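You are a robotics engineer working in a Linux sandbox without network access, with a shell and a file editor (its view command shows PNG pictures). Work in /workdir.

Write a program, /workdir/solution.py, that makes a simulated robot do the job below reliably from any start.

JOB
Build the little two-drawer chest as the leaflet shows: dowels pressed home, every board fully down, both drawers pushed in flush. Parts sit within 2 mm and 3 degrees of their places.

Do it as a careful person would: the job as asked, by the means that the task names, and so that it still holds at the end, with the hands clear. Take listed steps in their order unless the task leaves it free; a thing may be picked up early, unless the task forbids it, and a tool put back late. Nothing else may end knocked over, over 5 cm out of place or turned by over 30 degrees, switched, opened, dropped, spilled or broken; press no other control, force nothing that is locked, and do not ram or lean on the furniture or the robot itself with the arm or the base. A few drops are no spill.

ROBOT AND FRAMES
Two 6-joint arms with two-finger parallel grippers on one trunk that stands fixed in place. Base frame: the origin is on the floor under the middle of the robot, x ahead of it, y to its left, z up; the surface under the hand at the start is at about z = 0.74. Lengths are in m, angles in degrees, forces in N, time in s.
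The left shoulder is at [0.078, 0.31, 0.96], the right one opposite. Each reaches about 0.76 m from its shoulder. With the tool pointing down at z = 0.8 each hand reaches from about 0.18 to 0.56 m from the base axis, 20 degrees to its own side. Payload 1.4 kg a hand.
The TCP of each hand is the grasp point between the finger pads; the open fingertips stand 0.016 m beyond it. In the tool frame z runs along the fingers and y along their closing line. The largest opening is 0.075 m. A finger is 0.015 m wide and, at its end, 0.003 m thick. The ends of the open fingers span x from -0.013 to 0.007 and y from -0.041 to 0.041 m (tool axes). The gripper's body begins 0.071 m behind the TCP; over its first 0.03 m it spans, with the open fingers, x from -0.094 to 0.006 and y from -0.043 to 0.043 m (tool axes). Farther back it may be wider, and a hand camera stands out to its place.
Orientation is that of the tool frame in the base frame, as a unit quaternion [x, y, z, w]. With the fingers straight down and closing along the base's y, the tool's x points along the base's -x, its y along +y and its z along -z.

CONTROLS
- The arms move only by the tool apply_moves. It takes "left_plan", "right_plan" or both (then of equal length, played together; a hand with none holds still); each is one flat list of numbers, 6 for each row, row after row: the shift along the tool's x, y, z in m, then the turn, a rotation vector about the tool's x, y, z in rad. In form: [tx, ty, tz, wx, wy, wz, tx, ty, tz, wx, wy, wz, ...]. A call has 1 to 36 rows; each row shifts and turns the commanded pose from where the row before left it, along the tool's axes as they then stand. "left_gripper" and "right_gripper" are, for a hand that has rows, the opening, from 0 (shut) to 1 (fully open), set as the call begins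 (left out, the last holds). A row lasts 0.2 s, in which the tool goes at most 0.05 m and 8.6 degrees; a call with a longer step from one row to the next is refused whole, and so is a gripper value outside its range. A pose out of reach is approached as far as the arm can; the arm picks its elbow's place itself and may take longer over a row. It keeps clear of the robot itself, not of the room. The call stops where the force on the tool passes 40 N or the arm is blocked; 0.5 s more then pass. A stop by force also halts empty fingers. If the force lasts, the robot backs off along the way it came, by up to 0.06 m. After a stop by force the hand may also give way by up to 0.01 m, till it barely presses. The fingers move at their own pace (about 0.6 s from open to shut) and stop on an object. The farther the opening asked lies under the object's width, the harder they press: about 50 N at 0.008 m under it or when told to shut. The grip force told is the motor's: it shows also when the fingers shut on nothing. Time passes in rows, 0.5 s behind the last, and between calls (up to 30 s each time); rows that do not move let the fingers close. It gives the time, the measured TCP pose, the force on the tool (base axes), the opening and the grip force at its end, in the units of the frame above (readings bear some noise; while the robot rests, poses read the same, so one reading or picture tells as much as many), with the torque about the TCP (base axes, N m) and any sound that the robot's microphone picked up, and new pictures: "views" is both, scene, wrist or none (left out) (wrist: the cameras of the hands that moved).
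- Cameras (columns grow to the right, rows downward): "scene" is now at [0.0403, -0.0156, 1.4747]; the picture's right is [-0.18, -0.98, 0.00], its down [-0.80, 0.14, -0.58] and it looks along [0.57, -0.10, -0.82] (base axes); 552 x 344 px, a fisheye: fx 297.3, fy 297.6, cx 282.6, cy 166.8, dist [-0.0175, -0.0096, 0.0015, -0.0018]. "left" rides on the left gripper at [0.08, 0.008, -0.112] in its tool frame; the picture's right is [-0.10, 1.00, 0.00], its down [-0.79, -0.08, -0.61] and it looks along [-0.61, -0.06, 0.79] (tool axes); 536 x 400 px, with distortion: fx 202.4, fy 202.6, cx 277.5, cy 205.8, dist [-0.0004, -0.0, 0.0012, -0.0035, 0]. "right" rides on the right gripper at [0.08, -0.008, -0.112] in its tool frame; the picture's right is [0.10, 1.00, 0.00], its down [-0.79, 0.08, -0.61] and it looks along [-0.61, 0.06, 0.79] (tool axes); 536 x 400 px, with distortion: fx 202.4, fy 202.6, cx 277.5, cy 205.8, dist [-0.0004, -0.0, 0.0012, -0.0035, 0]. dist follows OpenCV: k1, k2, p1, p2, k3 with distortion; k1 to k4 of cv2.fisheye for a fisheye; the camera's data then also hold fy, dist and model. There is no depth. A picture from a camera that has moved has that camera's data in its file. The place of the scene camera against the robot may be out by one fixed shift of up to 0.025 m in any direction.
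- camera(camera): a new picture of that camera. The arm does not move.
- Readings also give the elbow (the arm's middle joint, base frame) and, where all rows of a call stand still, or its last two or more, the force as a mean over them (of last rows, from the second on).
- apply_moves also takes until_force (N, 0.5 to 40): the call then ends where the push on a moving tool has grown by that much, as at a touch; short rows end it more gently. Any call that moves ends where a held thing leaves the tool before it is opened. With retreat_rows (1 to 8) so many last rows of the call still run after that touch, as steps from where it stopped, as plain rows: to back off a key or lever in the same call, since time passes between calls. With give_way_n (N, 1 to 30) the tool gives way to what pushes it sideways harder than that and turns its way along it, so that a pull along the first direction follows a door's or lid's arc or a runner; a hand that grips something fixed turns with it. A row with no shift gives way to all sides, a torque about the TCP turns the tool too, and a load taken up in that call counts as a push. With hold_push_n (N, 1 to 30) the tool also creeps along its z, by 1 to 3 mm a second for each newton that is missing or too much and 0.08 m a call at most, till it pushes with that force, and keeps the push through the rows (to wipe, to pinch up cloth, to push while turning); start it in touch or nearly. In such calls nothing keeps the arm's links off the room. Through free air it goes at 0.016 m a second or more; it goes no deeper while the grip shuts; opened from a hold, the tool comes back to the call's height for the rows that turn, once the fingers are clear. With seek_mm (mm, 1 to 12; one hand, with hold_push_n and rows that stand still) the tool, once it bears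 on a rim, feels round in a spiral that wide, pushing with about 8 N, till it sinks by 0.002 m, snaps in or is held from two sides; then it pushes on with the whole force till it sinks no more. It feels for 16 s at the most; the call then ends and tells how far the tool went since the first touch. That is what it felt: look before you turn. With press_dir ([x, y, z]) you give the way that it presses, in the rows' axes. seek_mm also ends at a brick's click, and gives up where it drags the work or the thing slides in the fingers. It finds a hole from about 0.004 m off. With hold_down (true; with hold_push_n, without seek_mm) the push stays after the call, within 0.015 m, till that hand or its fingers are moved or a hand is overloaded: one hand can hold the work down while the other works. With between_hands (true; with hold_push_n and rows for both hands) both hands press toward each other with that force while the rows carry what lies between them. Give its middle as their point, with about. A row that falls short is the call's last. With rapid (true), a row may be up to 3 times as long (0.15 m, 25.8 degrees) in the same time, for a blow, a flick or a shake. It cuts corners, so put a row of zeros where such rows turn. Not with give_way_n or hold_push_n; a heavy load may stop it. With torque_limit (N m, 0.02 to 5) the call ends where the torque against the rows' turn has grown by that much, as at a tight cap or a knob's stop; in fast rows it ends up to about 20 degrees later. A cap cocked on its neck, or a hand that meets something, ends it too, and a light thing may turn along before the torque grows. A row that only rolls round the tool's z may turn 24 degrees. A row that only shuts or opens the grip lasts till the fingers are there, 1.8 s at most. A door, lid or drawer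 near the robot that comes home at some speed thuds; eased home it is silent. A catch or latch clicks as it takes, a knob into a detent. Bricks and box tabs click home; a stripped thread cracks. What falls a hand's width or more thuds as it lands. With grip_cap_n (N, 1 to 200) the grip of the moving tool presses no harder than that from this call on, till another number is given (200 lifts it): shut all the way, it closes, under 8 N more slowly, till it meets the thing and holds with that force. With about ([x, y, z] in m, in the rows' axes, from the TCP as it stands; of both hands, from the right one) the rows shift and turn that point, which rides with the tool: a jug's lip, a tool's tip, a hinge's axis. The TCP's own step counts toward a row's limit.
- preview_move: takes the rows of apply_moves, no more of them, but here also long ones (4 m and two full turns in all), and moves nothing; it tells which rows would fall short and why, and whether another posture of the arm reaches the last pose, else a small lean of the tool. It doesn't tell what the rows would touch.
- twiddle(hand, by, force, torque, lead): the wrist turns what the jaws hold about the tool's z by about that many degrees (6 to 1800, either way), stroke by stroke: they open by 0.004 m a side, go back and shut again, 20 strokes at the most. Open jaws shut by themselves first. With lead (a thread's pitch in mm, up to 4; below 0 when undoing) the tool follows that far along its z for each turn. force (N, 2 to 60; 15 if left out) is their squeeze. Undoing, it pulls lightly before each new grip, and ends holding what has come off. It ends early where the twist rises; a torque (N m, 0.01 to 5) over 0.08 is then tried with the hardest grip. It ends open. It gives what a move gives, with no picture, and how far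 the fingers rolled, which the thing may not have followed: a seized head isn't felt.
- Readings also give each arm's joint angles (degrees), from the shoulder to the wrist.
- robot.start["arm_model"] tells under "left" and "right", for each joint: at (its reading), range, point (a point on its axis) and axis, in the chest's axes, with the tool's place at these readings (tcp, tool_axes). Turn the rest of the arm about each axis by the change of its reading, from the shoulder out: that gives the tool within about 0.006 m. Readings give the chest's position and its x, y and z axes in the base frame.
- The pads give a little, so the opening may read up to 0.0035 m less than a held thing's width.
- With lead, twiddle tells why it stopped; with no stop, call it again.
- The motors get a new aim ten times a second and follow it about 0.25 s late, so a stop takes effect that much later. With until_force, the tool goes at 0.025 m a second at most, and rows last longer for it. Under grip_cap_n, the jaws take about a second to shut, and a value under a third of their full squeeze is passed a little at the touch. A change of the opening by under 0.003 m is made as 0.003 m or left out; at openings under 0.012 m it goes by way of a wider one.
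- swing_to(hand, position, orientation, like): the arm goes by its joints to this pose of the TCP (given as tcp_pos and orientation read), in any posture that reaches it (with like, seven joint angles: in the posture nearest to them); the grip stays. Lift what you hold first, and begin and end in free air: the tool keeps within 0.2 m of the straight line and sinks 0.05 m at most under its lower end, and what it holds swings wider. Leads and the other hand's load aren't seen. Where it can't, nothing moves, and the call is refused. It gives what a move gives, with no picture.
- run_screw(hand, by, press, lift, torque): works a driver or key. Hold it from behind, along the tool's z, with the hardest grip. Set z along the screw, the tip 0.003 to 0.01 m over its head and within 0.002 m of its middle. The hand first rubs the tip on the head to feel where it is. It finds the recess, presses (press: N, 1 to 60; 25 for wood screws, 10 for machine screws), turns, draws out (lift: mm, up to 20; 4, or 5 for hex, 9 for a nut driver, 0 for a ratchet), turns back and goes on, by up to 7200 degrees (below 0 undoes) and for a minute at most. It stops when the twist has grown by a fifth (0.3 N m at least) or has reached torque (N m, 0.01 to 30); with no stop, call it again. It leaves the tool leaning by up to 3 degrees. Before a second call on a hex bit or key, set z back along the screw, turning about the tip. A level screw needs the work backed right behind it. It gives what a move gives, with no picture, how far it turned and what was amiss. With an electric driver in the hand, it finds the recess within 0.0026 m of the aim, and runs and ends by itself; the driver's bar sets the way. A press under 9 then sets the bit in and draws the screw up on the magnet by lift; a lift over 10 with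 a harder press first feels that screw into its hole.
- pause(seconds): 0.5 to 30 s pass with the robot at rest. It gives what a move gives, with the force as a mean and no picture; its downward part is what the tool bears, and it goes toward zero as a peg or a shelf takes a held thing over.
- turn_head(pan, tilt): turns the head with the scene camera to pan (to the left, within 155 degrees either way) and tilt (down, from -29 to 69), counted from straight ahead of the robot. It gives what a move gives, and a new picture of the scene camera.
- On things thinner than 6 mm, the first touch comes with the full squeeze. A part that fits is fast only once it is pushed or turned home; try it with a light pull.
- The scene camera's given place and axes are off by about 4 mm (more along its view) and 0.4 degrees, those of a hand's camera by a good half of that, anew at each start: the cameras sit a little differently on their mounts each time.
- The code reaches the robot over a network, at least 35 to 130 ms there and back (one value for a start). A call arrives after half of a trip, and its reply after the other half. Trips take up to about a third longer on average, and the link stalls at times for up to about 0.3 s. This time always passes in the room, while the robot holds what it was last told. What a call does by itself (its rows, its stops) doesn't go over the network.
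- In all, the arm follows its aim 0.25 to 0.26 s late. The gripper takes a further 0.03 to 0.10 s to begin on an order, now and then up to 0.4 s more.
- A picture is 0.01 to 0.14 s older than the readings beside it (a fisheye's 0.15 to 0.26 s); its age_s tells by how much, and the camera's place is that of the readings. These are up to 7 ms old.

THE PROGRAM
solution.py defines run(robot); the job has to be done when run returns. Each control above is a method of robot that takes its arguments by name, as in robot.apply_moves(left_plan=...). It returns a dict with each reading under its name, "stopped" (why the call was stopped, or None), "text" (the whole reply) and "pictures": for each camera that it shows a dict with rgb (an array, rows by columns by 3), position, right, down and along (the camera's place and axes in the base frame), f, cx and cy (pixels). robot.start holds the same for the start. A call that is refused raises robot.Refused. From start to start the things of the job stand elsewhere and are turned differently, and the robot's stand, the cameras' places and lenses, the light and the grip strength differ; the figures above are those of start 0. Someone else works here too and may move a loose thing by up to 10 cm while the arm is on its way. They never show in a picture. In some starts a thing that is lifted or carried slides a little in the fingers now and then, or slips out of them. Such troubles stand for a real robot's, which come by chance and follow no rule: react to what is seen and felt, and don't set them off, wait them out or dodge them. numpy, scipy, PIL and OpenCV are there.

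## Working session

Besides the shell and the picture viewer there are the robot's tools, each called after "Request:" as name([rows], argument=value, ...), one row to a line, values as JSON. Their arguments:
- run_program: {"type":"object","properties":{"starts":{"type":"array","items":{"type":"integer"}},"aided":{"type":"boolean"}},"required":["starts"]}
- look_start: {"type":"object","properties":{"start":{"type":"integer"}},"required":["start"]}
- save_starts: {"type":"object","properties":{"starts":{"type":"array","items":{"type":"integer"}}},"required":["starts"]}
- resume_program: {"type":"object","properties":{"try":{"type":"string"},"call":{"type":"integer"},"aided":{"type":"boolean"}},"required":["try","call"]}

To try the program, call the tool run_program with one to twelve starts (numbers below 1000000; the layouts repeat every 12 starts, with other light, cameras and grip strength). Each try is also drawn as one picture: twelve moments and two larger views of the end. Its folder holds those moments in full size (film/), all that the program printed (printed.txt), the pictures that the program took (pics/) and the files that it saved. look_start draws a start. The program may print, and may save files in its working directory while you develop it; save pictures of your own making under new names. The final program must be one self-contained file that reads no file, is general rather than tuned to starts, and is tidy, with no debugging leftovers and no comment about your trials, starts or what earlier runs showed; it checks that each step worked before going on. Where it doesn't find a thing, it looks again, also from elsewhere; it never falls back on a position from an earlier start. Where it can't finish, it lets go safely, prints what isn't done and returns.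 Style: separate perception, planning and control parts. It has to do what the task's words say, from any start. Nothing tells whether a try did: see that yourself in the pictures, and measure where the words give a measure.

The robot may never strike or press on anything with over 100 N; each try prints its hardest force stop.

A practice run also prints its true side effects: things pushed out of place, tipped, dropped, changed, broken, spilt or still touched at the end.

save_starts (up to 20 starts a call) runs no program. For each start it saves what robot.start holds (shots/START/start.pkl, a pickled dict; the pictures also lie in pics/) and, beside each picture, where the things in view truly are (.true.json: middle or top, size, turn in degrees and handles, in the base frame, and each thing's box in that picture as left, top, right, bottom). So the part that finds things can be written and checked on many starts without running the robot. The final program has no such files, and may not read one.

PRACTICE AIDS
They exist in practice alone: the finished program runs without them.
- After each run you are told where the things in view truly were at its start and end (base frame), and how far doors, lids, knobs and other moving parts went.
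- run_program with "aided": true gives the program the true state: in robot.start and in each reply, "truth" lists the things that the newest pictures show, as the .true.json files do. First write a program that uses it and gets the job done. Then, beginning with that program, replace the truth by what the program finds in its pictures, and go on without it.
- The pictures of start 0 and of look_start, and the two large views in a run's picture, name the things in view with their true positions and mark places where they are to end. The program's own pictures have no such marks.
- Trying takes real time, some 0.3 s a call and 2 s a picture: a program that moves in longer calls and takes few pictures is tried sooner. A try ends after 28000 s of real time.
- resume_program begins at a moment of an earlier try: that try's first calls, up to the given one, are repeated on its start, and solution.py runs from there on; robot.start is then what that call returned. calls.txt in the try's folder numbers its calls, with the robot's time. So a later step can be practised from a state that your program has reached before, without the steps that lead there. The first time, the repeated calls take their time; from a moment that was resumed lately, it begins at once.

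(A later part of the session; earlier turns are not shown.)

Request:
run_program(starts=[0,1,2,3,4,5,6,7,8,9,10,11], aided=true)

```text
start 0: the program ran to its end; ended at 19 s after 9 calls; force stops 0; side effects: none; picture: runs/010_start0/film.png
truly, at the start (base frame, m): chest plinth middle [0.62, 0.015, 0.757], turned -90.0 degrees; chest side middle [0.535, 0.294, 0.791], turned -90.0 degrees; chest partition middle [0.528, 0.2, 0.791], turned -90.0 degrees; chest side middle [0.535, 0.247, 0.791], turned -90.0 degrees; hardboard back middle [0.535, 0.337, 0.786], turned 0.0 degrees; chest top middle [0.435, 0.015, 0.794], turned -90.0 degrees; trinket drawer middle [0.451, -0.265, 0.785], turned -90.0 degrees; trinket drawer middle [0.623, -0.265, 0.785], turned -90.0 degrees; fluted dowel middle [0.51, -0.143, 0.753], turned 88.0 degrees; fluted dowel middle [0.46, -0.189, 0.753], turned 73.0 degrees; fluted dowel middle [0.709, -0.187, 0.753], turned 15.0 degrees; fluted dowel middle [0.67, -0.186, 0.753], turned -4.0 degrees; fluted dowel middle [0.737, -0.126, 0.744], turned 5.0 degrees; fluted dowel middle [0.534, -0.136, 0.753], turned 57.0 degrees; blue work board middle [0.535, 0.015, 0.757], turned -90.0 degrees; purple t-shirt middle [0.579, 0.557, 0.773], its own corners (two of the hem, then the upper outer ends) [[0.601, 0.501, 0.741], [0.554, 0.551, 0.741], [0.59, 0.663, 0.744], [0.615, 0.585, 0.741]], the middle of its top edge [0.609, 0.57, 0.802], 18% lying open
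truly, at the end (base frame, m): chest plinth middle [0.62, 0.015, 0.757], turned -90.0 degrees; chest side middle [0.535, 0.294, 0.791], turned -90.0 degrees; chest partition middle [0.528, 0.2, 0.791], turned -90.0 degrees; chest side middle [0.535, 0.247, 0.791], turned -90.0 degrees; hardboard back middle [0.535, 0.337, 0.786], turned 0.0 degrees; chest top middle [0.435, 0.015, 0.794], turned -90.0 degrees; trinket drawer middle [0.451, -0.265, 0.785], turned -90.0 degrees; trinket drawer middle [0.623, -0.265, 0.785], turned -90.0 degrees; fluted dowel middle [0.709, -0.187, 0.753], turned 15.0 degrees; fluted dowel middle [0.67, -0.186, 0.753], turned -4.0 degrees; fluted dowel middle [0.737, -0.126, 0.744], turned 5.0 degrees; folded teal t-shirt middle [0.56, -0.483, 0.771], turned -89.0 degrees; folded teal t-shirt middle [0.568, -0.478, 0.75], turned -91.0 degrees; blue work board middle [0.535, 0.015, 0.757], turned -90.0 degrees; chest leaflet middle [0.865, -0.006, 0.873], turned -91.0 degrees; purple t-shirt middle [0.579, 0.557, 0.773], its own corners (two of the hem, then the upper outer ends) [[0.601, 0.501, 0.741], [0.554, 0.551, 0.741], [0.59, 0.663, 0.744], [0.615, 0.585, 0.741]], the middle of its top edge [0.609, 0.57, 0.802], 18% lying open

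start 1: the program ran to its end; ended at 20 s after 9 calls; force stops 0; side effects: none; picture: runs/010_start1/film.png
truly, at the start (base frame, m): chest plinth middle [0.585, 0.1, 0.757], turned -90.0 degrees; chest side middle [0.5, 0.379, 0.791], turned -90.0 degrees; chest partition middle [0.494, 0.285, 0.791], turned -90.0 degrees; chest side middle [0.5, 0.332, 0.791], turned -90.0 degrees; hardboard back middle [0.5, 0.422, 0.786], turned 0.0 degrees; chest top middle [0.4, 0.1, 0.794], turned -90.0 degrees; trinket drawer middle [0.415, -0.18, 0.785], turned -90.0 degrees; trinket drawer middle [0.56, -0.184, 0.785], turned 174.0 degrees; fluted dowel middle [0.445, -0.107, 0.753], turned 38.0 degrees; fluted dowel middle [0.377, -0.053, 0.753], turned 71.0 degrees; fluted dowel middle [0.385, -0.107, 0.753], turned -83.0 degrees; blue work board middle [0.5, 0.1, 0.757], turned -90.0 degrees; folded teal t-shirt middle [0.51, -0.433, 0.771], turned -89.0 degrees; folded teal t-shirt middle [0.518, -0.428, 0.75], turned -91.0 degrees
truly, at the end (base frame, m): chest plinth middle [0.585, 0.1, 0.757], turned -90.0 degrees; chest side middle [0.5, 0.379, 0.791], turned -90.0 degrees; chest partition middle [0.494, 0.285, 0.791], turned -90.0 degrees; chest side middle [0.5, 0.332, 0.791], turned -90.0 degrees; hardboard back middle [0.5, 0.422, 0.786], turned 0.0 degrees; chest top middle [0.4, 0.1, 0.794], turned -90.0 degrees; trinket drawer middle [0.415, -0.18, 0.785], turned -90.0 degrees; trinket drawer middle [0.56, -0.184, 0.785], turned 174.0 degrees; fluted dowel middle [0.445, -0.107, 0.753], turned 38.0 degrees; fluted dowel middle [0.698, 0.02, 0.744], turned 135.0 degrees; fluted dowel middle [0.385, -0.107, 0.753], turned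 -83.0 degrees; blue work board middle [0.5, 0.1, 0.757], turned -90.0 degrees; folded teal t-shirt middle [0.51, -0.433, 0.771], turned -89.0 degrees; purple t-shirt middle [0.529, 0.607, 0.773], its own corners (two of the hem, then the upper outer ends) [[0.551, 0.551, 0.741], [0.504, 0.601, 0.741], [0.54, 0.713, 0.744], [0.565, 0.635, 0.741]], the middle of its top edge [0.559, 0.62, 0.802], 18% lying open; folded teal t-shirt middle [0.518, -0.428, 0.75], turned -91.0 degrees; chest leaflet middle [0.851, 0.094, 0.873], turned -89.0 degrees

start 2: the program ran to its end; ended at 21 s after 9 calls; force stops 0; side effects: none; picture: runs/010_start2/film.png
truly, at the start (base frame, m): chest plinth middle [0.585, 0.2, 0.757], turned -90.0 degrees; chest side middle [0.5, 0.479, 0.791], turned -90.0 degrees; chest side middle [0.5, 0.432, 0.791], turned -90.0 degrees; hardboard back middle [0.5, 0.522, 0.786], turned 0.0 degrees; chest top middle [0.4, 0.2, 0.794], turned -90.0 degrees; trinket drawer middle [0.394, -0.1, 0.785], turned -7.0 degrees; trinket drawer middle [0.587, -0.08, 0.785], turned -90.0 degrees; fluted dowel middle [0.48, 0.022, 0.767], turned -76.0 degrees; fluted dowel middle [0.437, -0.002, 0.753], turned 68.0 degrees; fluted dowel middle [0.58, 0.053, 0.753], turned 52.0 degrees; folded teal t-shirt middle [0.51, -0.333, 0.771], turned -89.0 degrees; blue work board middle [0.5, 0.2, 0.757], turned -90.0 degrees; folded teal t-shirt middle [0.518, -0.328, 0.75], turned -91.0 degrees
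truly, at the end (base frame, m): chest plinth middle [0.585, 0.2, 0.757], turned -90.0 degrees; chest side middle [0.5, 0.479, 0.791], turned -90.0 degrees; chest partition middle [0.493, 0.385, 0.791], turned -90.0 degrees; chest side middle [0.5, 0.432, 0.791], turned -90.0 degrees; hardboard back middle [0.5, 0.522, 0.786], turned 0.0 degrees; chest top middle [0.4, 0.2, 0.794], turned -90.0 degrees; trinket drawer middle [0.394, -0.1, 0.785], turned -7.0 degrees; trinket drawer middle [0.587, -0.08, 0.785], turned -90.0 degrees; fluted dowel middle [0.48, 0.022, 0.767], turned -76.0 degrees; fluted dowel middle [0.437, -0.002, 0.753], turned 68.0 degrees; fluted dowel middle [0.58, 0.053, 0.753], turned 52.0 degrees; fluted dowel middle [0.692, 0.024, 0.744], turned -9.0 degrees; chest leaflet middle [0.832, 0.122, 0.873], turned -96.0 degrees; blue work board middle [0.5, 0.2, 0.757], turned -90.0 degrees; folded teal t-shirt middle [0.51, -0.333, 0.771], turned -89.0 degrees; folded teal t-shirt middle [0.518, -0.328, 0.75], turned -91.0 degrees

start 3: the program ran to its end; ended at 19 s after 9 calls; force stops 0; side effects: none; picture: runs/010_start3/film.png
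truly, at the start (base frame, m): chest plinth middle [0.6, 0.041, 0.757], turned -90.0 degrees; chest side middle [0.516, 0.32, 0.791], turned -90.0 degrees; chest partition middle [0.509, 0.226, 0.791], turned -90.0 degrees; chest side middle [0.516, 0.273, 0.791], turned -90.0 degrees; hardboard back middle [0.516, 0.363, 0.786], turned 0.0 degrees; chest top middle [0.415, 0.041, 0.794], turned -90.0 degrees; trinket drawer middle [0.447, -0.275, 0.785], turned -91.0 degrees; trinket drawer middle [0.601, -0.239, 0.785], turned -90.0 degrees; fluted dowel middle [0.508, -0.168, 0.753], turned -148.0 degrees; fluted dowel middle [0.691, -0.105, 0.753], turned 167.0 degrees; fluted dowel middle [0.457, -0.179, 0.753], turned -43.0 degrees; fluted dowel middle [0.396, -0.113, 0.753], turned 98.0 degrees; folded teal t-shirt middle [0.51, -0.483, 0.771], turned -89.0 degrees; folded teal t-shirt middle [0.519, -0.478, 0.75], turned -91.0 degrees; purple t-shirt middle [0.529, 0.558, 0.773], its own corners (two of the hem, then the upper outer ends) [[0.551, 0.501, 0.741], [0.504, 0.551, 0.741], [0.539, 0.663, 0.744], [0.565, 0.586, 0.741]], the middle of its top edge [0.559, 0.57, 0.802], 18% lying open
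truly, at the end (base frame, m): chest plinth middle [0.6, 0.041, 0.757], turned -90.0 degrees; chest side middle [0.516, 0.32, 0.791], turned -90.0 degrees; chest partition middle [0.509, 0.226, 0.791], turned -90.0 degrees; chest side middle [0.516, 0.273, 0.791], turned -90.0 degrees; hardboard back middle [0.516, 0.363, 0.786], turned 0.0 degrees; chest top middle [0.415, 0.041, 0.794], turned -90.0 degrees; trinket drawer middle [0.447, -0.275, 0.785], turned -91.0 degrees; trinket drawer middle [0.601, -0.239, 0.785], turned -90.0 degrees; fluted dowel middle [0.691, -0.105, 0.753], turned 167.0 degrees; fluted dowel middle [0.648, -0.139, 0.753], turned 43.0 degrees; fluted dowel middle [0.457, -0.179, 0.753], turned -43.0 degrees; purple t-shirt middle [0.529, 0.558, 0.773], its own corners (two of the hem, then the upper outer ends) [[0.551, 0.501, 0.741], [0.504, 0.551, 0.741], [0.539, 0.663, 0.744], [0.565, 0.586, 0.741]], the middle of its top edge [0.559, 0.57, 0.802], 18% lying open; blue work board middle [0.515, 0.041, 0.757], turned -90.0 degrees; folded teal t-shirt middle [0.51, -0.483, 0.771], turned -89.0 degrees; chest leaflet middle [0.84, 0.024, 0.873], turned -89.0 degrees; folded teal t-shirt middle [0.519, -0.478, 0.75], turned -91.0 degrees

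start 4: the program ran to its end; ended at 20 s after 9 calls; force stops 0; side effects: none; picture: runs/010_start4/film.png
truly, at the start (base frame, m): chest plinth middle [0.584, 0.198, 0.757], turned -89.0 degrees; chest side middle [0.493, 0.475, 0.791], turned -89.0 degrees; chest partition middle [0.488, 0.381, 0.791], turned -89.0 degrees; chest side middle [0.494, 0.428, 0.791], turned -89.0 degrees; hardboard back middle [0.492, 0.518, 0.786], turned 1.0 degrees; chest top middle [0.399, 0.193, 0.794], turned -89.0 degrees; trinket drawer middle [0.377, -0.116, 0.785], turned -76.0 degrees; trinket drawer middle [0.542, -0.086, 0.785], turned 17.0 degrees; fluted dowel middle [0.437, -0.013, 0.753], turned 87.0 degrees; fluted dowel middle [0.398, -0.015, 0.753], turned -171.0 degrees; fluted dowel middle [0.474, 0.041, 0.753], turned 84.0 degrees; fluted dowel middle [0.702, 0.056, 0.744], turned -166.0 degrees; fluted dowel middle [0.682, -0.052, 0.753], turned -100.0 degrees; folded teal t-shirt middle [0.51, -0.333, 0.771], turned -89.0 degrees; folded teal t-shirt middle [0.518, -0.328, 0.75], turned -91.0 degrees; purple t-shirt middle [0.529, 0.707, 0.773], its own corners (two of the hem, then the upper outer ends) [[0.551, 0.651, 0.741], [0.504, 0.701, 0.741], [0.54, 0.813, 0.744], [0.565, 0.735, 0.741]], the middle of its top edge [0.559, 0.72, 0.802], 18% lying open
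truly, at the end (base frame, m): chest plinth middle [0.584, 0.198, 0.757], turned -89.0 degrees; chest side middle [0.493, 0.475, 0.791], turned -89.0 degrees; chest partition middle [0.488, 0.381, 0.791], turned -89.0 degrees; chest side middle [0.494, 0.428, 0.791], turned -89.0 degrees; hardboard back middle [0.492, 0.518, 0.786], turned 1.0 degrees; chest top middle [0.399, 0.193, 0.794], turned -89.0 degrees; trinket drawer middle [0.377, -0.116, 0.785], turned -76.0 degrees; trinket drawer middle [0.542, -0.086, 0.785], turned 17.0 degrees; fluted dowel middle [0.437, -0.013, 0.753], turned 87.0 degrees; fluted dowel middle [0.398, -0.015, 0.753], turned -171.0 degrees; fluted dowel middle [0.702, 0.056, 0.744], turned -166.0 degrees; fluted dowel middle [0.682, -0.052, 0.753], turned -100.0 degrees; blue work board middle [0.499, 0.196, 0.757], turned -89.0 degrees; folded teal t-shirt middle [0.51, -0.333, 0.771], turned -89.0 degrees; folded teal t-shirt middle [0.518, -0.328, 0.75], turned -91.0 degrees; chest leaflet middle [0.832, 0.186, 0.873], turned -88.0 degrees

start 5: the program ran to its end; ended at 21 s after 9 calls; force stops 0; side effects: none; picture: runs/010_start5/film.png
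truly, at the start (base frame, m): chest plinth middle [0.597, 0.155, 0.757], turned -91.0 degrees; chest side middle [0.518, 0.436, 0.791], turned -91.0 degrees; chest partition middle [0.51, 0.342, 0.791], turned -91.0 degrees; chest side middle [0.517, 0.389, 0.791], turned -91.0 degrees; hardboard back middle [0.519, 0.479, 0.786], turned -1.0 degrees; chest top middle [0.412, 0.159, 0.794], turned -91.0 degrees; trinket drawer middle [0.421, -0.121, 0.785], turned -91.0 degrees; trinket drawer middle [0.613, -0.173, 0.785], turned -96.0 degrees; fluted dowel middle [0.408, -0.019, 0.767], turned -91.0 degrees; fluted dowel middle [0.487, -0.048, 0.753], turned 76.0 degrees; fluted dowel middle [0.585, -0.045, 0.753], turned 76.0 degrees; fluted dowel middle [0.497, 0.025, 0.753], turned 10.0 degrees; blue work board middle [0.512, 0.157, 0.757], turned -91.0 degrees; folded teal t-shirt middle [0.51, -0.383, 0.771], turned -89.0 degrees; folded teal t-shirt middle [0.518, -0.378, 0.75], turned -91.0 degrees
truly, at the end (base frame, m): chest plinth middle [0.597, 0.155, 0.757], turned -91.0 degrees; chest side middle [0.518, 0.436, 0.791], turned -91.0 degrees; chest partition middle [0.51, 0.342, 0.791], turned -91.0 degrees; chest side middle [0.517, 0.389, 0.791], turned -91.0 degrees; hardboard back middle [0.519, 0.479, 0.786], turned -1.0 degrees; chest top middle [0.412, 0.159, 0.794], turned -91.0 degrees; trinket drawer middle [0.421, -0.121, 0.785], turned -91.0 degrees; trinket drawer middle [0.613, -0.173, 0.785], turned -96.0 degrees; fluted dowel middle [0.408, -0.019, 0.767], turned -91.0 degrees; fluted dowel middle [0.487, -0.048, 0.753], turned 76.0 degrees; fluted dowel middle [0.585, -0.045, 0.753], turned 76.0 degrees; fluted dowel middle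 [0.688, 0.011, 0.753], turned 151.0 degrees; blue work board middle [0.512, 0.157, 0.757], turned -91.0 degrees; folded teal t-shirt middle [0.51, -0.383, 0.771], turned -89.0 degrees; folded teal t-shirt middle [0.518, -0.378, 0.75], turned -91.0 degrees; chest leaflet middle [0.838, 0.135, 0.873], turned -89.0 degrees

start 6: the program ran to its end; ended at 20 s after 9 calls; force stops 0; side effects: none; picture: runs/010_start6/film.png
truly, at the start (base frame, m): chest plinth middle [0.588, -0.048, 0.757], turned -92.0 degrees; chest side middle [0.512, 0.234, 0.791], turned -92.0 degrees; chest partition middle [0.503, 0.14, 0.791], turned -92.0 degrees; chest side middle [0.511, 0.187, 0.791], turned -92.0 degrees; hardboard back middle [0.514, 0.277, 0.786], turned -2.0 degrees; chest top middle [0.403, -0.041, 0.794], turned -92.0 degrees; trinket drawer middle [0.401, -0.335, 0.785], turned -156.0 degrees; trinket drawer middle [0.58, -0.328, 0.785], turned -92.0 degrees; fluted dowel middle [0.42, -0.194, 0.753], turned 112.0 degrees; fluted dowel middle [0.537, -0.196, 0.753], turned 50.0 degrees; fluted dowel middle [0.682, -0.267, 0.75], turned -33.0 degrees; purple t-shirt middle [0.529, 0.457, 0.773], its own corners (two of the hem, then the upper outer ends) [[0.551, 0.401, 0.741], [0.504, 0.451, 0.741], [0.54, 0.563, 0.744], [0.565, 0.485, 0.741]], the middle of its top edge [0.559, 0.47, 0.802], 18% lying open; blue work board middle [0.503, -0.045, 0.757], turned -92.0 degrees
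truly, at the end (base frame, m): chest plinth middle [0.588, -0.048, 0.757], turned -92.0 degrees; chest side middle [0.512, 0.234, 0.791], turned -92.0 degrees; chest partition middle [0.503, 0.14, 0.791], turned -92.0 degrees; chest side middle [0.511, 0.187, 0.791], turned -92.0 degrees; hardboard back middle [0.514, 0.277, 0.786], turned -2.0 degrees; chest top middle [0.403, -0.041, 0.794], turned -92.0 degrees; trinket drawer middle [0.401, -0.335, 0.785], turned -156.0 degrees; trinket drawer middle [0.58, -0.328, 0.785], turned -92.0 degrees; fluted dowel middle [0.682, -0.267, 0.75], turned -33.0 degrees; fluted dowel middle [0.67, -0.108, 0.753], turned -117.0 degrees; blue work board middle [0.503, -0.045, 0.757], turned -92.0 degrees; purple t-shirt middle [0.529, 0.457, 0.773], its own corners (two of the hem, then the upper outer ends) [[0.551, 0.401, 0.741], [0.504, 0.451, 0.741], [0.54, 0.563, 0.744], [0.565, 0.485, 0.741]], the middle of its top edge [0.559, 0.47, 0.802], 18% lying open; chest leaflet middle [0.851, -0.092, 0.873], turned -96.0 degrees; folded teal t-shirt middle [0.51, -0.583, 0.771], turned -89.0 degrees; folded teal t-shirt middle [0.518, -0.578, 0.75], turned -91.0 degrees

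start 7: the program ran to its end; ended at 21 s after 9 calls; force stops 0; side effects: none; picture: runs/010_start7/film.png
truly, at the start (base frame, m): chest plinth middle [0.571, 0.168, 0.757], turned -89.0 degrees; chest side middle [0.482, 0.446, 0.791], turned -89.0 degrees; chest partition middle [0.477, 0.352, 0.791], turned -89.0 degrees; chest side middle [0.483, 0.399, 0.791], turned -89.0 degrees; hardboard back middle [0.482, 0.489, 0.786], turned 1.0 degrees; chest top middle [0.386, 0.166, 0.794], turned -89.0 degrees; trinket drawer middle [0.404, -0.114, 0.785], turned -89.0 degrees; trinket drawer middle [0.607, -0.119, 0.785], turned -146.0 degrees; fluted dowel middle [0.395, -0.045, 0.753], turned 62.0 degrees; fluted dowel middle [0.483, 0.054, 0.753], turned 76.0 degrees; fluted dowel middle [0.436, 0.008, 0.753], turned -91.0 degrees; fluted dowel middle [0.678, 0.117, 0.744], turned 14.0 degrees; fluted dowel middle [0.416, -0.034, 0.753], turned 76.0 degrees; blue work board middle [0.486, 0.167, 0.757], turned -89.0 degrees; folded teal t-shirt middle [0.51, -0.383, 0.771], turned -89.0 degrees; folded teal t-shirt middle [0.518, -0.378, 0.75], turned -91.0 degrees
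truly, at the end (base frame, m): chest plinth middle [0.571, 0.168, 0.757], turned -89.0 degrees; chest side middle [0.482, 0.446, 0.791], turned -89.0 degrees; chest partition middle [0.477, 0.352, 0.791], turned -89.0 degrees; chest side middle [0.483, 0.399, 0.791], turned -89.0 degrees; hardboard back middle [0.482, 0.489, 0.786], turned 1.0 degrees; chest top middle [0.386, 0.166, 0.794], turned -89.0 degrees; trinket drawer middle [0.404, -0.114, 0.785], turned -89.0 degrees; trinket drawer middle [0.607, -0.119, 0.785], turned -146.0 degrees; fluted dowel middle [0.395, -0.045, 0.753], turned 62.0 degrees; fluted dowel middle [0.659, -0.006, 0.753], turned -97.0 degrees; fluted dowel middle [0.436, 0.008, 0.753], turned -91.0 degrees; fluted dowel middle [0.678, 0.117, 0.744], turned 14.0 degrees; fluted dowel middle [0.416, -0.034, 0.753], turned 76.0 degrees; chest leaflet middle [0.841, 0.059, 0.873], turned -84.0 degrees; blue work board middle [0.486, 0.167, 0.757], turned -89.0 degrees; purple t-shirt middle [0.529, 0.658, 0.773], its own corners (two of the hem, then the upper outer ends) [[0.551, 0.601, 0.741], [0.504, 0.651, 0.741], [0.539, 0.763, 0.744], [0.565, 0.686, 0.741]], the middle of its top edge [0.559, 0.67, 0.802], 18% lying open

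start 8: the program ran to its end; ended at 21 s after 9 calls; force stops 0; side effects: none; picture: runs/010_start8/film.png
truly, at the start (base frame, m): chest plinth middle [0.6, -0.012, 0.757], turned -91.0 degrees; chest side middle [0.521, 0.269, 0.791], turned -91.0 degrees; chest partition middle [0.512, 0.175, 0.791], turned -91.0 degrees; chest side middle [0.52, 0.222, 0.791], turned -91.0 degrees; hardboard back middle [0.522, 0.312, 0.786], turned -1.0 degrees; chest top middle [0.415, -0.008, 0.794], turned -91.0 degrees; trinket drawer middle [0.425, -0.288, 0.785], turned -91.0 degrees; trinket drawer middle [0.568, -0.29, 0.785], turned 178.0 degrees; fluted dowel middle [0.429, -0.216, 0.753], turned 95.0 degrees; fluted dowel middle [0.628, -0.167, 0.753], turned 60.0 degrees; fluted dowel middle [0.597, -0.163, 0.753], turned 101.0 degrees; fluted dowel middle [0.651, -0.228, 0.753], turned 146.0 degrees; blue work board middle [0.515, -0.01, 0.757], turned -91.0 degrees; folded teal t-shirt middle [0.51, -0.533, 0.771], turned -89.0 degrees; folded teal t-shirt middle [0.518, -0.528, 0.75], turned -91.0 degrees
truly, at the end (base frame, m): chest plinth middle [0.6, -0.012, 0.757], turned -91.0 degrees; chest side middle [0.521, 0.269, 0.791], turned -91.0 degrees; chest partition middle [0.512, 0.175, 0.791], turned -91.0 degrees; chest side middle [0.52, 0.222, 0.791], turned -91.0 degrees; hardboard back middle [0.522, 0.312, 0.786], turned -1.0 degrees; chest top middle [0.415, -0.008, 0.794], turned -91.0 degrees; trinket drawer middle [0.425, -0.288, 0.785], turned -91.0 degrees; trinket drawer middle [0.568, -0.29, 0.785], turned 178.0 degrees; fluted dowel middle [0.429, -0.216, 0.753], turned 95.0 degrees; fluted dowel middle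 [0.628, -0.167, 0.753], turned 60.0 degrees; fluted dowel middle [0.651, -0.228, 0.753], turned 146.0 degrees; purple t-shirt middle [0.529, 0.507, 0.773], its own corners (two of the hem, then the upper outer ends) [[0.551, 0.451, 0.741], [0.504, 0.501, 0.741], [0.54, 0.613, 0.744], [0.565, 0.535, 0.741]], the middle of its top edge [0.559, 0.52, 0.802], 18% lying open; blue work board middle [0.515, -0.01, 0.757], turned -91.0 degrees; folded teal t-shirt middle [0.51, -0.533, 0.771], turned -89.0 degrees; folded teal t-shirt middle [0.518, -0.528, 0.75], turned -91.0 degrees; chest leaflet middle [0.848, -0.01, 0.873], turned -86.0 degrees

start 9: the program ran to its end; ended at 22 s after 9 calls; force stops 0; side effects: none; picture: runs/010_start9/film.png
truly, at the start (base frame, m): chest plinth middle [0.585, 0.1, 0.757], turned -90.0 degrees; chest side middle [0.5, 0.379, 0.791], turned -90.0 degrees; chest partition middle [0.494, 0.285, 0.791], turned -90.0 degrees; chest side middle [0.5, 0.332, 0.791], turned -90.0 degrees; hardboard back middle [0.5, 0.422, 0.786], turned 0.0 degrees; chest top middle [0.4, 0.1, 0.794], turned -90.0 degrees; trinket drawer middle [0.415, -0.18, 0.785], turned -90.0 degrees; trinket drawer middle [0.582, -0.2, 0.785], turned 78.0 degrees; fluted dowel middle [0.442, -0.048, 0.753], turned -50.0 degrees; fluted dowel middle [0.478, -0.049, 0.753], turned 87.0 degrees; fluted dowel middle [0.585, -0.056, 0.753], turned 99.0 degrees; fluted dowel middle [0.522, -0.103, 0.753], turned 95.0 degrees; blue work board middle [0.5, 0.1, 0.757], turned -90.0 degrees; folded teal t-shirt middle [0.51, -0.433, 0.771], turned -89.0 degrees; folded teal t-shirt middle [0.518, -0.428, 0.75], turned -91.0 degrees
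truly, at the end (base frame, m): chest plinth middle [0.585, 0.1, 0.757], turned -90.0 degrees; chest side middle [0.5, 0.379, 0.791], turned -90.0 degrees; chest partition middle [0.494, 0.285, 0.791], turned -90.0 degrees; chest side middle [0.5, 0.332, 0.791], turned -90.0 degrees; hardboard back middle [0.5, 0.422, 0.786], turned 0.0 degrees; chest top middle [0.4, 0.1, 0.794], turned -90.0 degrees; trinket drawer middle [0.415, -0.18, 0.785], turned -90.0 degrees; trinket drawer middle [0.582, -0.2, 0.785], turned 78.0 degrees; fluted dowel middle [0.697, -0.151, 0.744], turned 45.0 degrees; fluted dowel middle [0.585, -0.056, 0.753], turned 99.0 degrees; fluted dowel middle [0.522, -0.103, 0.753], turned 95.0 degrees; blue work board middle [0.5, 0.1, 0.757], turned -90.0 degrees; purple t-shirt middle [0.529, 0.607, 0.773], its own corners (two of the hem, then the upper outer ends) [[0.551, 0.551, 0.741], [0.504, 0.601, 0.741], [0.54, 0.713, 0.744], [0.565, 0.635, 0.741]], the middle of its top edge [0.559, 0.62, 0.802], 18% lying open; folded teal t-shirt middle [0.51, -0.433, 0.771], turned -89.0 degrees; folded teal t-shirt middle [0.518, -0.428, 0.75], turned -91.0 degrees; chest leaflet middle [0.848, 0.086, 0.873], turned -84.0 degrees

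start 10: the program ran to its end; ended at 18 s after 9 calls; force stops 0; side effects: none; picture: runs/010_start10/film.png
truly, at the start (base frame, m): chest plinth middle [0.585, -0.05, 0.757], turned -90.0 degrees; chest side middle [0.5, 0.229, 0.791], turned -90.0 degrees; chest partition middle [0.493, 0.135, 0.791], turned -90.0 degrees; chest side middle [0.5, 0.182, 0.791], turned -90.0 degrees; hardboard back middle [0.5, 0.272, 0.786], turned 0.0 degrees; chest top middle [0.4, -0.05, 0.794], turned -90.0 degrees; trinket drawer middle [0.397, -0.354, 0.785], turned -157.0 degrees; trinket drawer middle [0.687, -0.346, 0.785], turned -104.0 degrees; fluted dowel middle [0.416, -0.201, 0.753], turned -71.0 degrees; fluted dowel middle [0.44, -0.228, 0.767], turned -90.0 degrees; fluted dowel middle [0.557, -0.292, 0.753], turned -79.0 degrees; fluted dowel middle [0.707, -0.133, 0.744], turned -21.0 degrees; purple t-shirt middle [0.529, 0.457, 0.773], its own corners (two of the hem, then the upper outer ends) [[0.551, 0.401, 0.741], [0.504, 0.451, 0.741], [0.54, 0.563, 0.744], [0.565, 0.485, 0.741]], the middle of its top edge [0.559, 0.47, 0.802], 18% lying open; folded teal t-shirt middle [0.51, -0.583, 0.771], turned -89.0 degrees; folded teal t-shirt middle [0.518, -0.578, 0.75], turned -91.0 degrees
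truly, at the end (base frame, m): chest plinth middle [0.585, -0.05, 0.757], turned -90.0 degrees; chest side middle [0.5, 0.229, 0.791], turned -90.0 degrees; chest partition middle [0.493, 0.135, 0.791], turned -90.0 degrees; chest side middle [0.5, 0.182, 0.791], turned -90.0 degrees; hardboard back middle [0.5, 0.272, 0.786], turned 0.0 degrees; chest top middle [0.4, -0.05, 0.794], turned -90.0 degrees; trinket drawer middle [0.397, -0.354, 0.785], turned -157.0 degrees; trinket drawer middle [0.687, -0.346, 0.785], turned -104.0 degrees; fluted dowel middle [0.44, -0.228, 0.767], turned -90.0 degrees; fluted dowel middle [0.557, -0.292, 0.753], turned -79.0 degrees; fluted dowel middle [0.707, -0.133, 0.744], turned -21.0 degrees; purple t-shirt middle [0.529, 0.457, 0.773], its own corners (two of the hem, then the upper outer ends) [[0.551, 0.401, 0.741], [0.504, 0.451, 0.741], [0.54, 0.563, 0.744], [0.565, 0.485, 0.741]], the middle of its top edge [0.559, 0.47, 0.802], 18% lying open; blue work board middle [0.5, -0.05, 0.757], turned -90.0 degrees; folded teal t-shirt middle [0.51, -0.583, 0.771], turned -89.0 degrees; folded teal t-shirt middle [0.518, -0.578, 0.75], turned -91.0 degrees; chest leaflet middle [0.822, -0.026, 0.873], turned -90.0 degrees

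start 11: the program ran to its end; ended at 21 s after 9 calls; force stops 0; side effects: none; picture: runs/010_start11/film.png
truly, at the start (base frame, m): chest plinth middle [0.635, -0.05, 0.757], turned -90.0 degrees; chest side middle [0.55, 0.229, 0.791], turned -90.0 degrees; chest partition middle [0.543, 0.135, 0.791], turned -90.0 degrees; chest side middle [0.55, 0.182, 0.791], turned -90.0 degrees; hardboard back middle [0.55, 0.272, 0.786], turned 0.0 degrees; chest top middle [0.45, -0.05, 0.794], turned -90.0 degrees; trinket drawer middle [0.424, -0.351, 0.785], turned -138.0 degrees; trinket drawer middle [0.642, -0.362, 0.785], turned -101.0 degrees; fluted dowel middle [0.552, -0.256, 0.753], turned 55.0 degrees; fluted dowel middle [0.45, -0.205, 0.753], turned 82.0 degrees; blue work board middle [0.55, -0.05, 0.757], turned -90.0 degrees; folded teal t-shirt middle [0.56, -0.583, 0.771], turned -89.0 degrees; folded teal t-shirt middle [0.569, -0.578, 0.75], turned -91.0 degrees
truly, at the end (base frame, m): chest plinth middle [0.635, -0.05, 0.757], turned -90.0 degrees; chest side middle [0.55, 0.229, 0.791], turned -90.0 degrees; chest partition middle [0.543, 0.135, 0.791], turned -90.0 degrees; chest side middle [0.55, 0.182, 0.791], turned -90.0 degrees; hardboard back middle [0.55, 0.272, 0.786], turned 0.0 degrees; chest top middle [0.45, -0.05, 0.794], turned -90.0 degrees; trinket drawer middle [0.424, -0.351, 0.785], turned -138.0 degrees; trinket drawer middle [0.642, -0.362, 0.785], turned -101.0 degrees; fluted dowel middle [0.552, -0.256, 0.753], turned 55.0 degrees; fluted dowel middle [0.703, -0.229, 0.753], turned -54.0 degrees; fluted dowel middle [0.743, -0.127, 0.744], turned 2.0 degrees; blue work board middle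 [0.55, -0.05, 0.757], turned -90.0 degrees; folded teal t-shirt middle [0.56, -0.583, 0.771], turned -89.0 degrees; folded teal t-shirt middle [0.569, -0.578, 0.75], turned -91.0 degrees; purple t-shirt middle [0.579, 0.458, 0.773], its own corners (two of the hem, then the upper outer ends) [[0.601, 0.401, 0.741], [0.554, 0.451, 0.741], [0.589, 0.563, 0.744], [0.615, 0.486, 0.741]], the middle of its top edge [0.609, 0.47, 0.802], 18% lying open; chest leaflet middle [0.897, -0.03, 0.873], turned -93.0 degrees
```

```bash
cd /workdir; python3 - <<'EOF'
import pickle,numpy as np
for i in range(12):
    L=pickle.load(open(f'runs/010_start{i}/log.pkl','rb'))
    D=[];W=[]
    for n,k,r in L:
        for t in r.get('truth',[]):
            if t['name']=='chest plinth': P=t
            for nm,S in(('dowel',D),('drawer',W)):
                if nm in t['name'] and not any(np.linalg.norm(np.subtract(t['centre'],d['centre']))<0.008 for d in S): S.append(t)
    a=np.radians(P['yaw']+90); R=np.array([[np.cos(a),-np.sin(a)],[np.sin(a),np.cos(a)]]); o=np.array(P['centre'][:2])-R@[0.085,0]
    f=lambda t:'(%d,%d,%d a%d%s)'%(*(1000*R.T@(np.array(t['centre'][:2])-o)),1000*t['centre'][2]-749,(t['yaw']+90-P['yaw']-90+90)%(180 if 'dowel' in t['name'] else 360),'' if t['tilt'] in(90,) or ('drawer' in t['name'] and t['tilt']==0) else ' t%d'%t['tilt'])
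    print(i,o.round(3),len(D),' '.join(f(t) for t in sorted(D,key=lambda t:t['centre'][0])),'|',' '.join(f(t) for t in W))
EOF
```

```text
0 [0.535 0.015] 6 (-75,-204,4 a73) (-25,-157,4 a88) (-1,-151,4 a57) (135,-201,4 a176) (173,-202,4 a15) (201,-141,-5 a5) | (-84,-280,36 a90) (87,-280,36 a90)
1 [0.5 0.1] 6 (-122,-153,4 a71) (-114,-207,4 a97) (-54,-207,4 a38) (-12,-82,4 a7) (1,-35,4 a82) (198,-80,-5 a135) | (-84,-280,36 a90) (60,-284,36 a354)
2 [0.5 0.2] 5 (-62,-202,4 a68) (-19,-178,18 a104 t0) (-11,-49,4 a71) (80,-147,4 a52) (192,-176,-5 a171) | (-105,-300,36 a173) (87,-280,36 a90)
3 [0.515 0.041] 6 (-119,-154,4 a98) (-57,-220,4 a137) (-7,-209,4 a32) (0,-24,4 a7) (133,-180,4 a43) (175,-146,4 a167) | (-68,-316,36 a89) (85,-279,36 a90)
4 [0.499 0.197] 6 (-104,-209,4 a8) (-65,-208,4 a86) (-27,-155,4 a83) (-11,-71,4 a20) (178,-251,4 a79) (200,-144,-5 a13) | (-127,-310,36 a103) (38,-283,36 a196)
5 [0.512 0.156] 6 (-100,-177,18 a90 t0) (-21,-204,4 a77) (-12,-131,4 a11) (-12,-84,4 a0) (76,-200,4 a77) (178,-142,4 a152) | (-86,-279,36 a90) (106,-327,36 a85)
6 [ 0.503 -0.045] 6 (-77,-151,4 a114) (-12,-107,4 a6) (-4,-21,4 a132) (39,-149,4 a52) (169,-57,4 a65) (186,-215,1 a149 t62) | (-91,-293,36 a26) (86,-280,36 a90)
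7 [0.486 0.167] 6 (-94,-209,4 a61) (-73,-199,4 a75) (-52,-157,4 a88) (-4,-112,4 a75) (169,-175,4 a82) (191,-52,-5 a13) | (-86,-279,36 a90) (115,-287,36 a33)
8 [ 0.515 -0.011] 6 (-82,-206,4 a96) (-9,-105,4 a96) (-3,-50,4 a14) (84,-151,4 a102) (115,-154,4 a61) (139,-215,4 a147) | (-85,-279,36 a90) (57,-278,36 a359)
9 [0.5 0.1] 6 (-57,-148,4 a130) (-21,-149,4 a87) (-7,-118,4 a123) (22,-203,4 a95) (85,-156,4 a99) (197,-251,-5 a45) | (-84,-280,36 a90) (82,-300,36 a258)
10 [ 0.5  -0.05] 6 (-83,-151,4 a109) (-59,-178,18 a90 t0) (-12,-30,4 a8) (-1,-227,4 a123) (57,-242,4 a101) (207,-83,-5 a159) | (-102,-304,36 a23) (187,-296,36 a76 t6)
11 [ 0.55 -0.05] 6 (-100,-154,4 a82) (0,-86,4 a73) (2,-206,4 a55) (6,-153,4 a70) (152,-179,4 a126) (192,-77,-5 a2) | (-126,-301,36 a42) (91,-312,36 a79)
```

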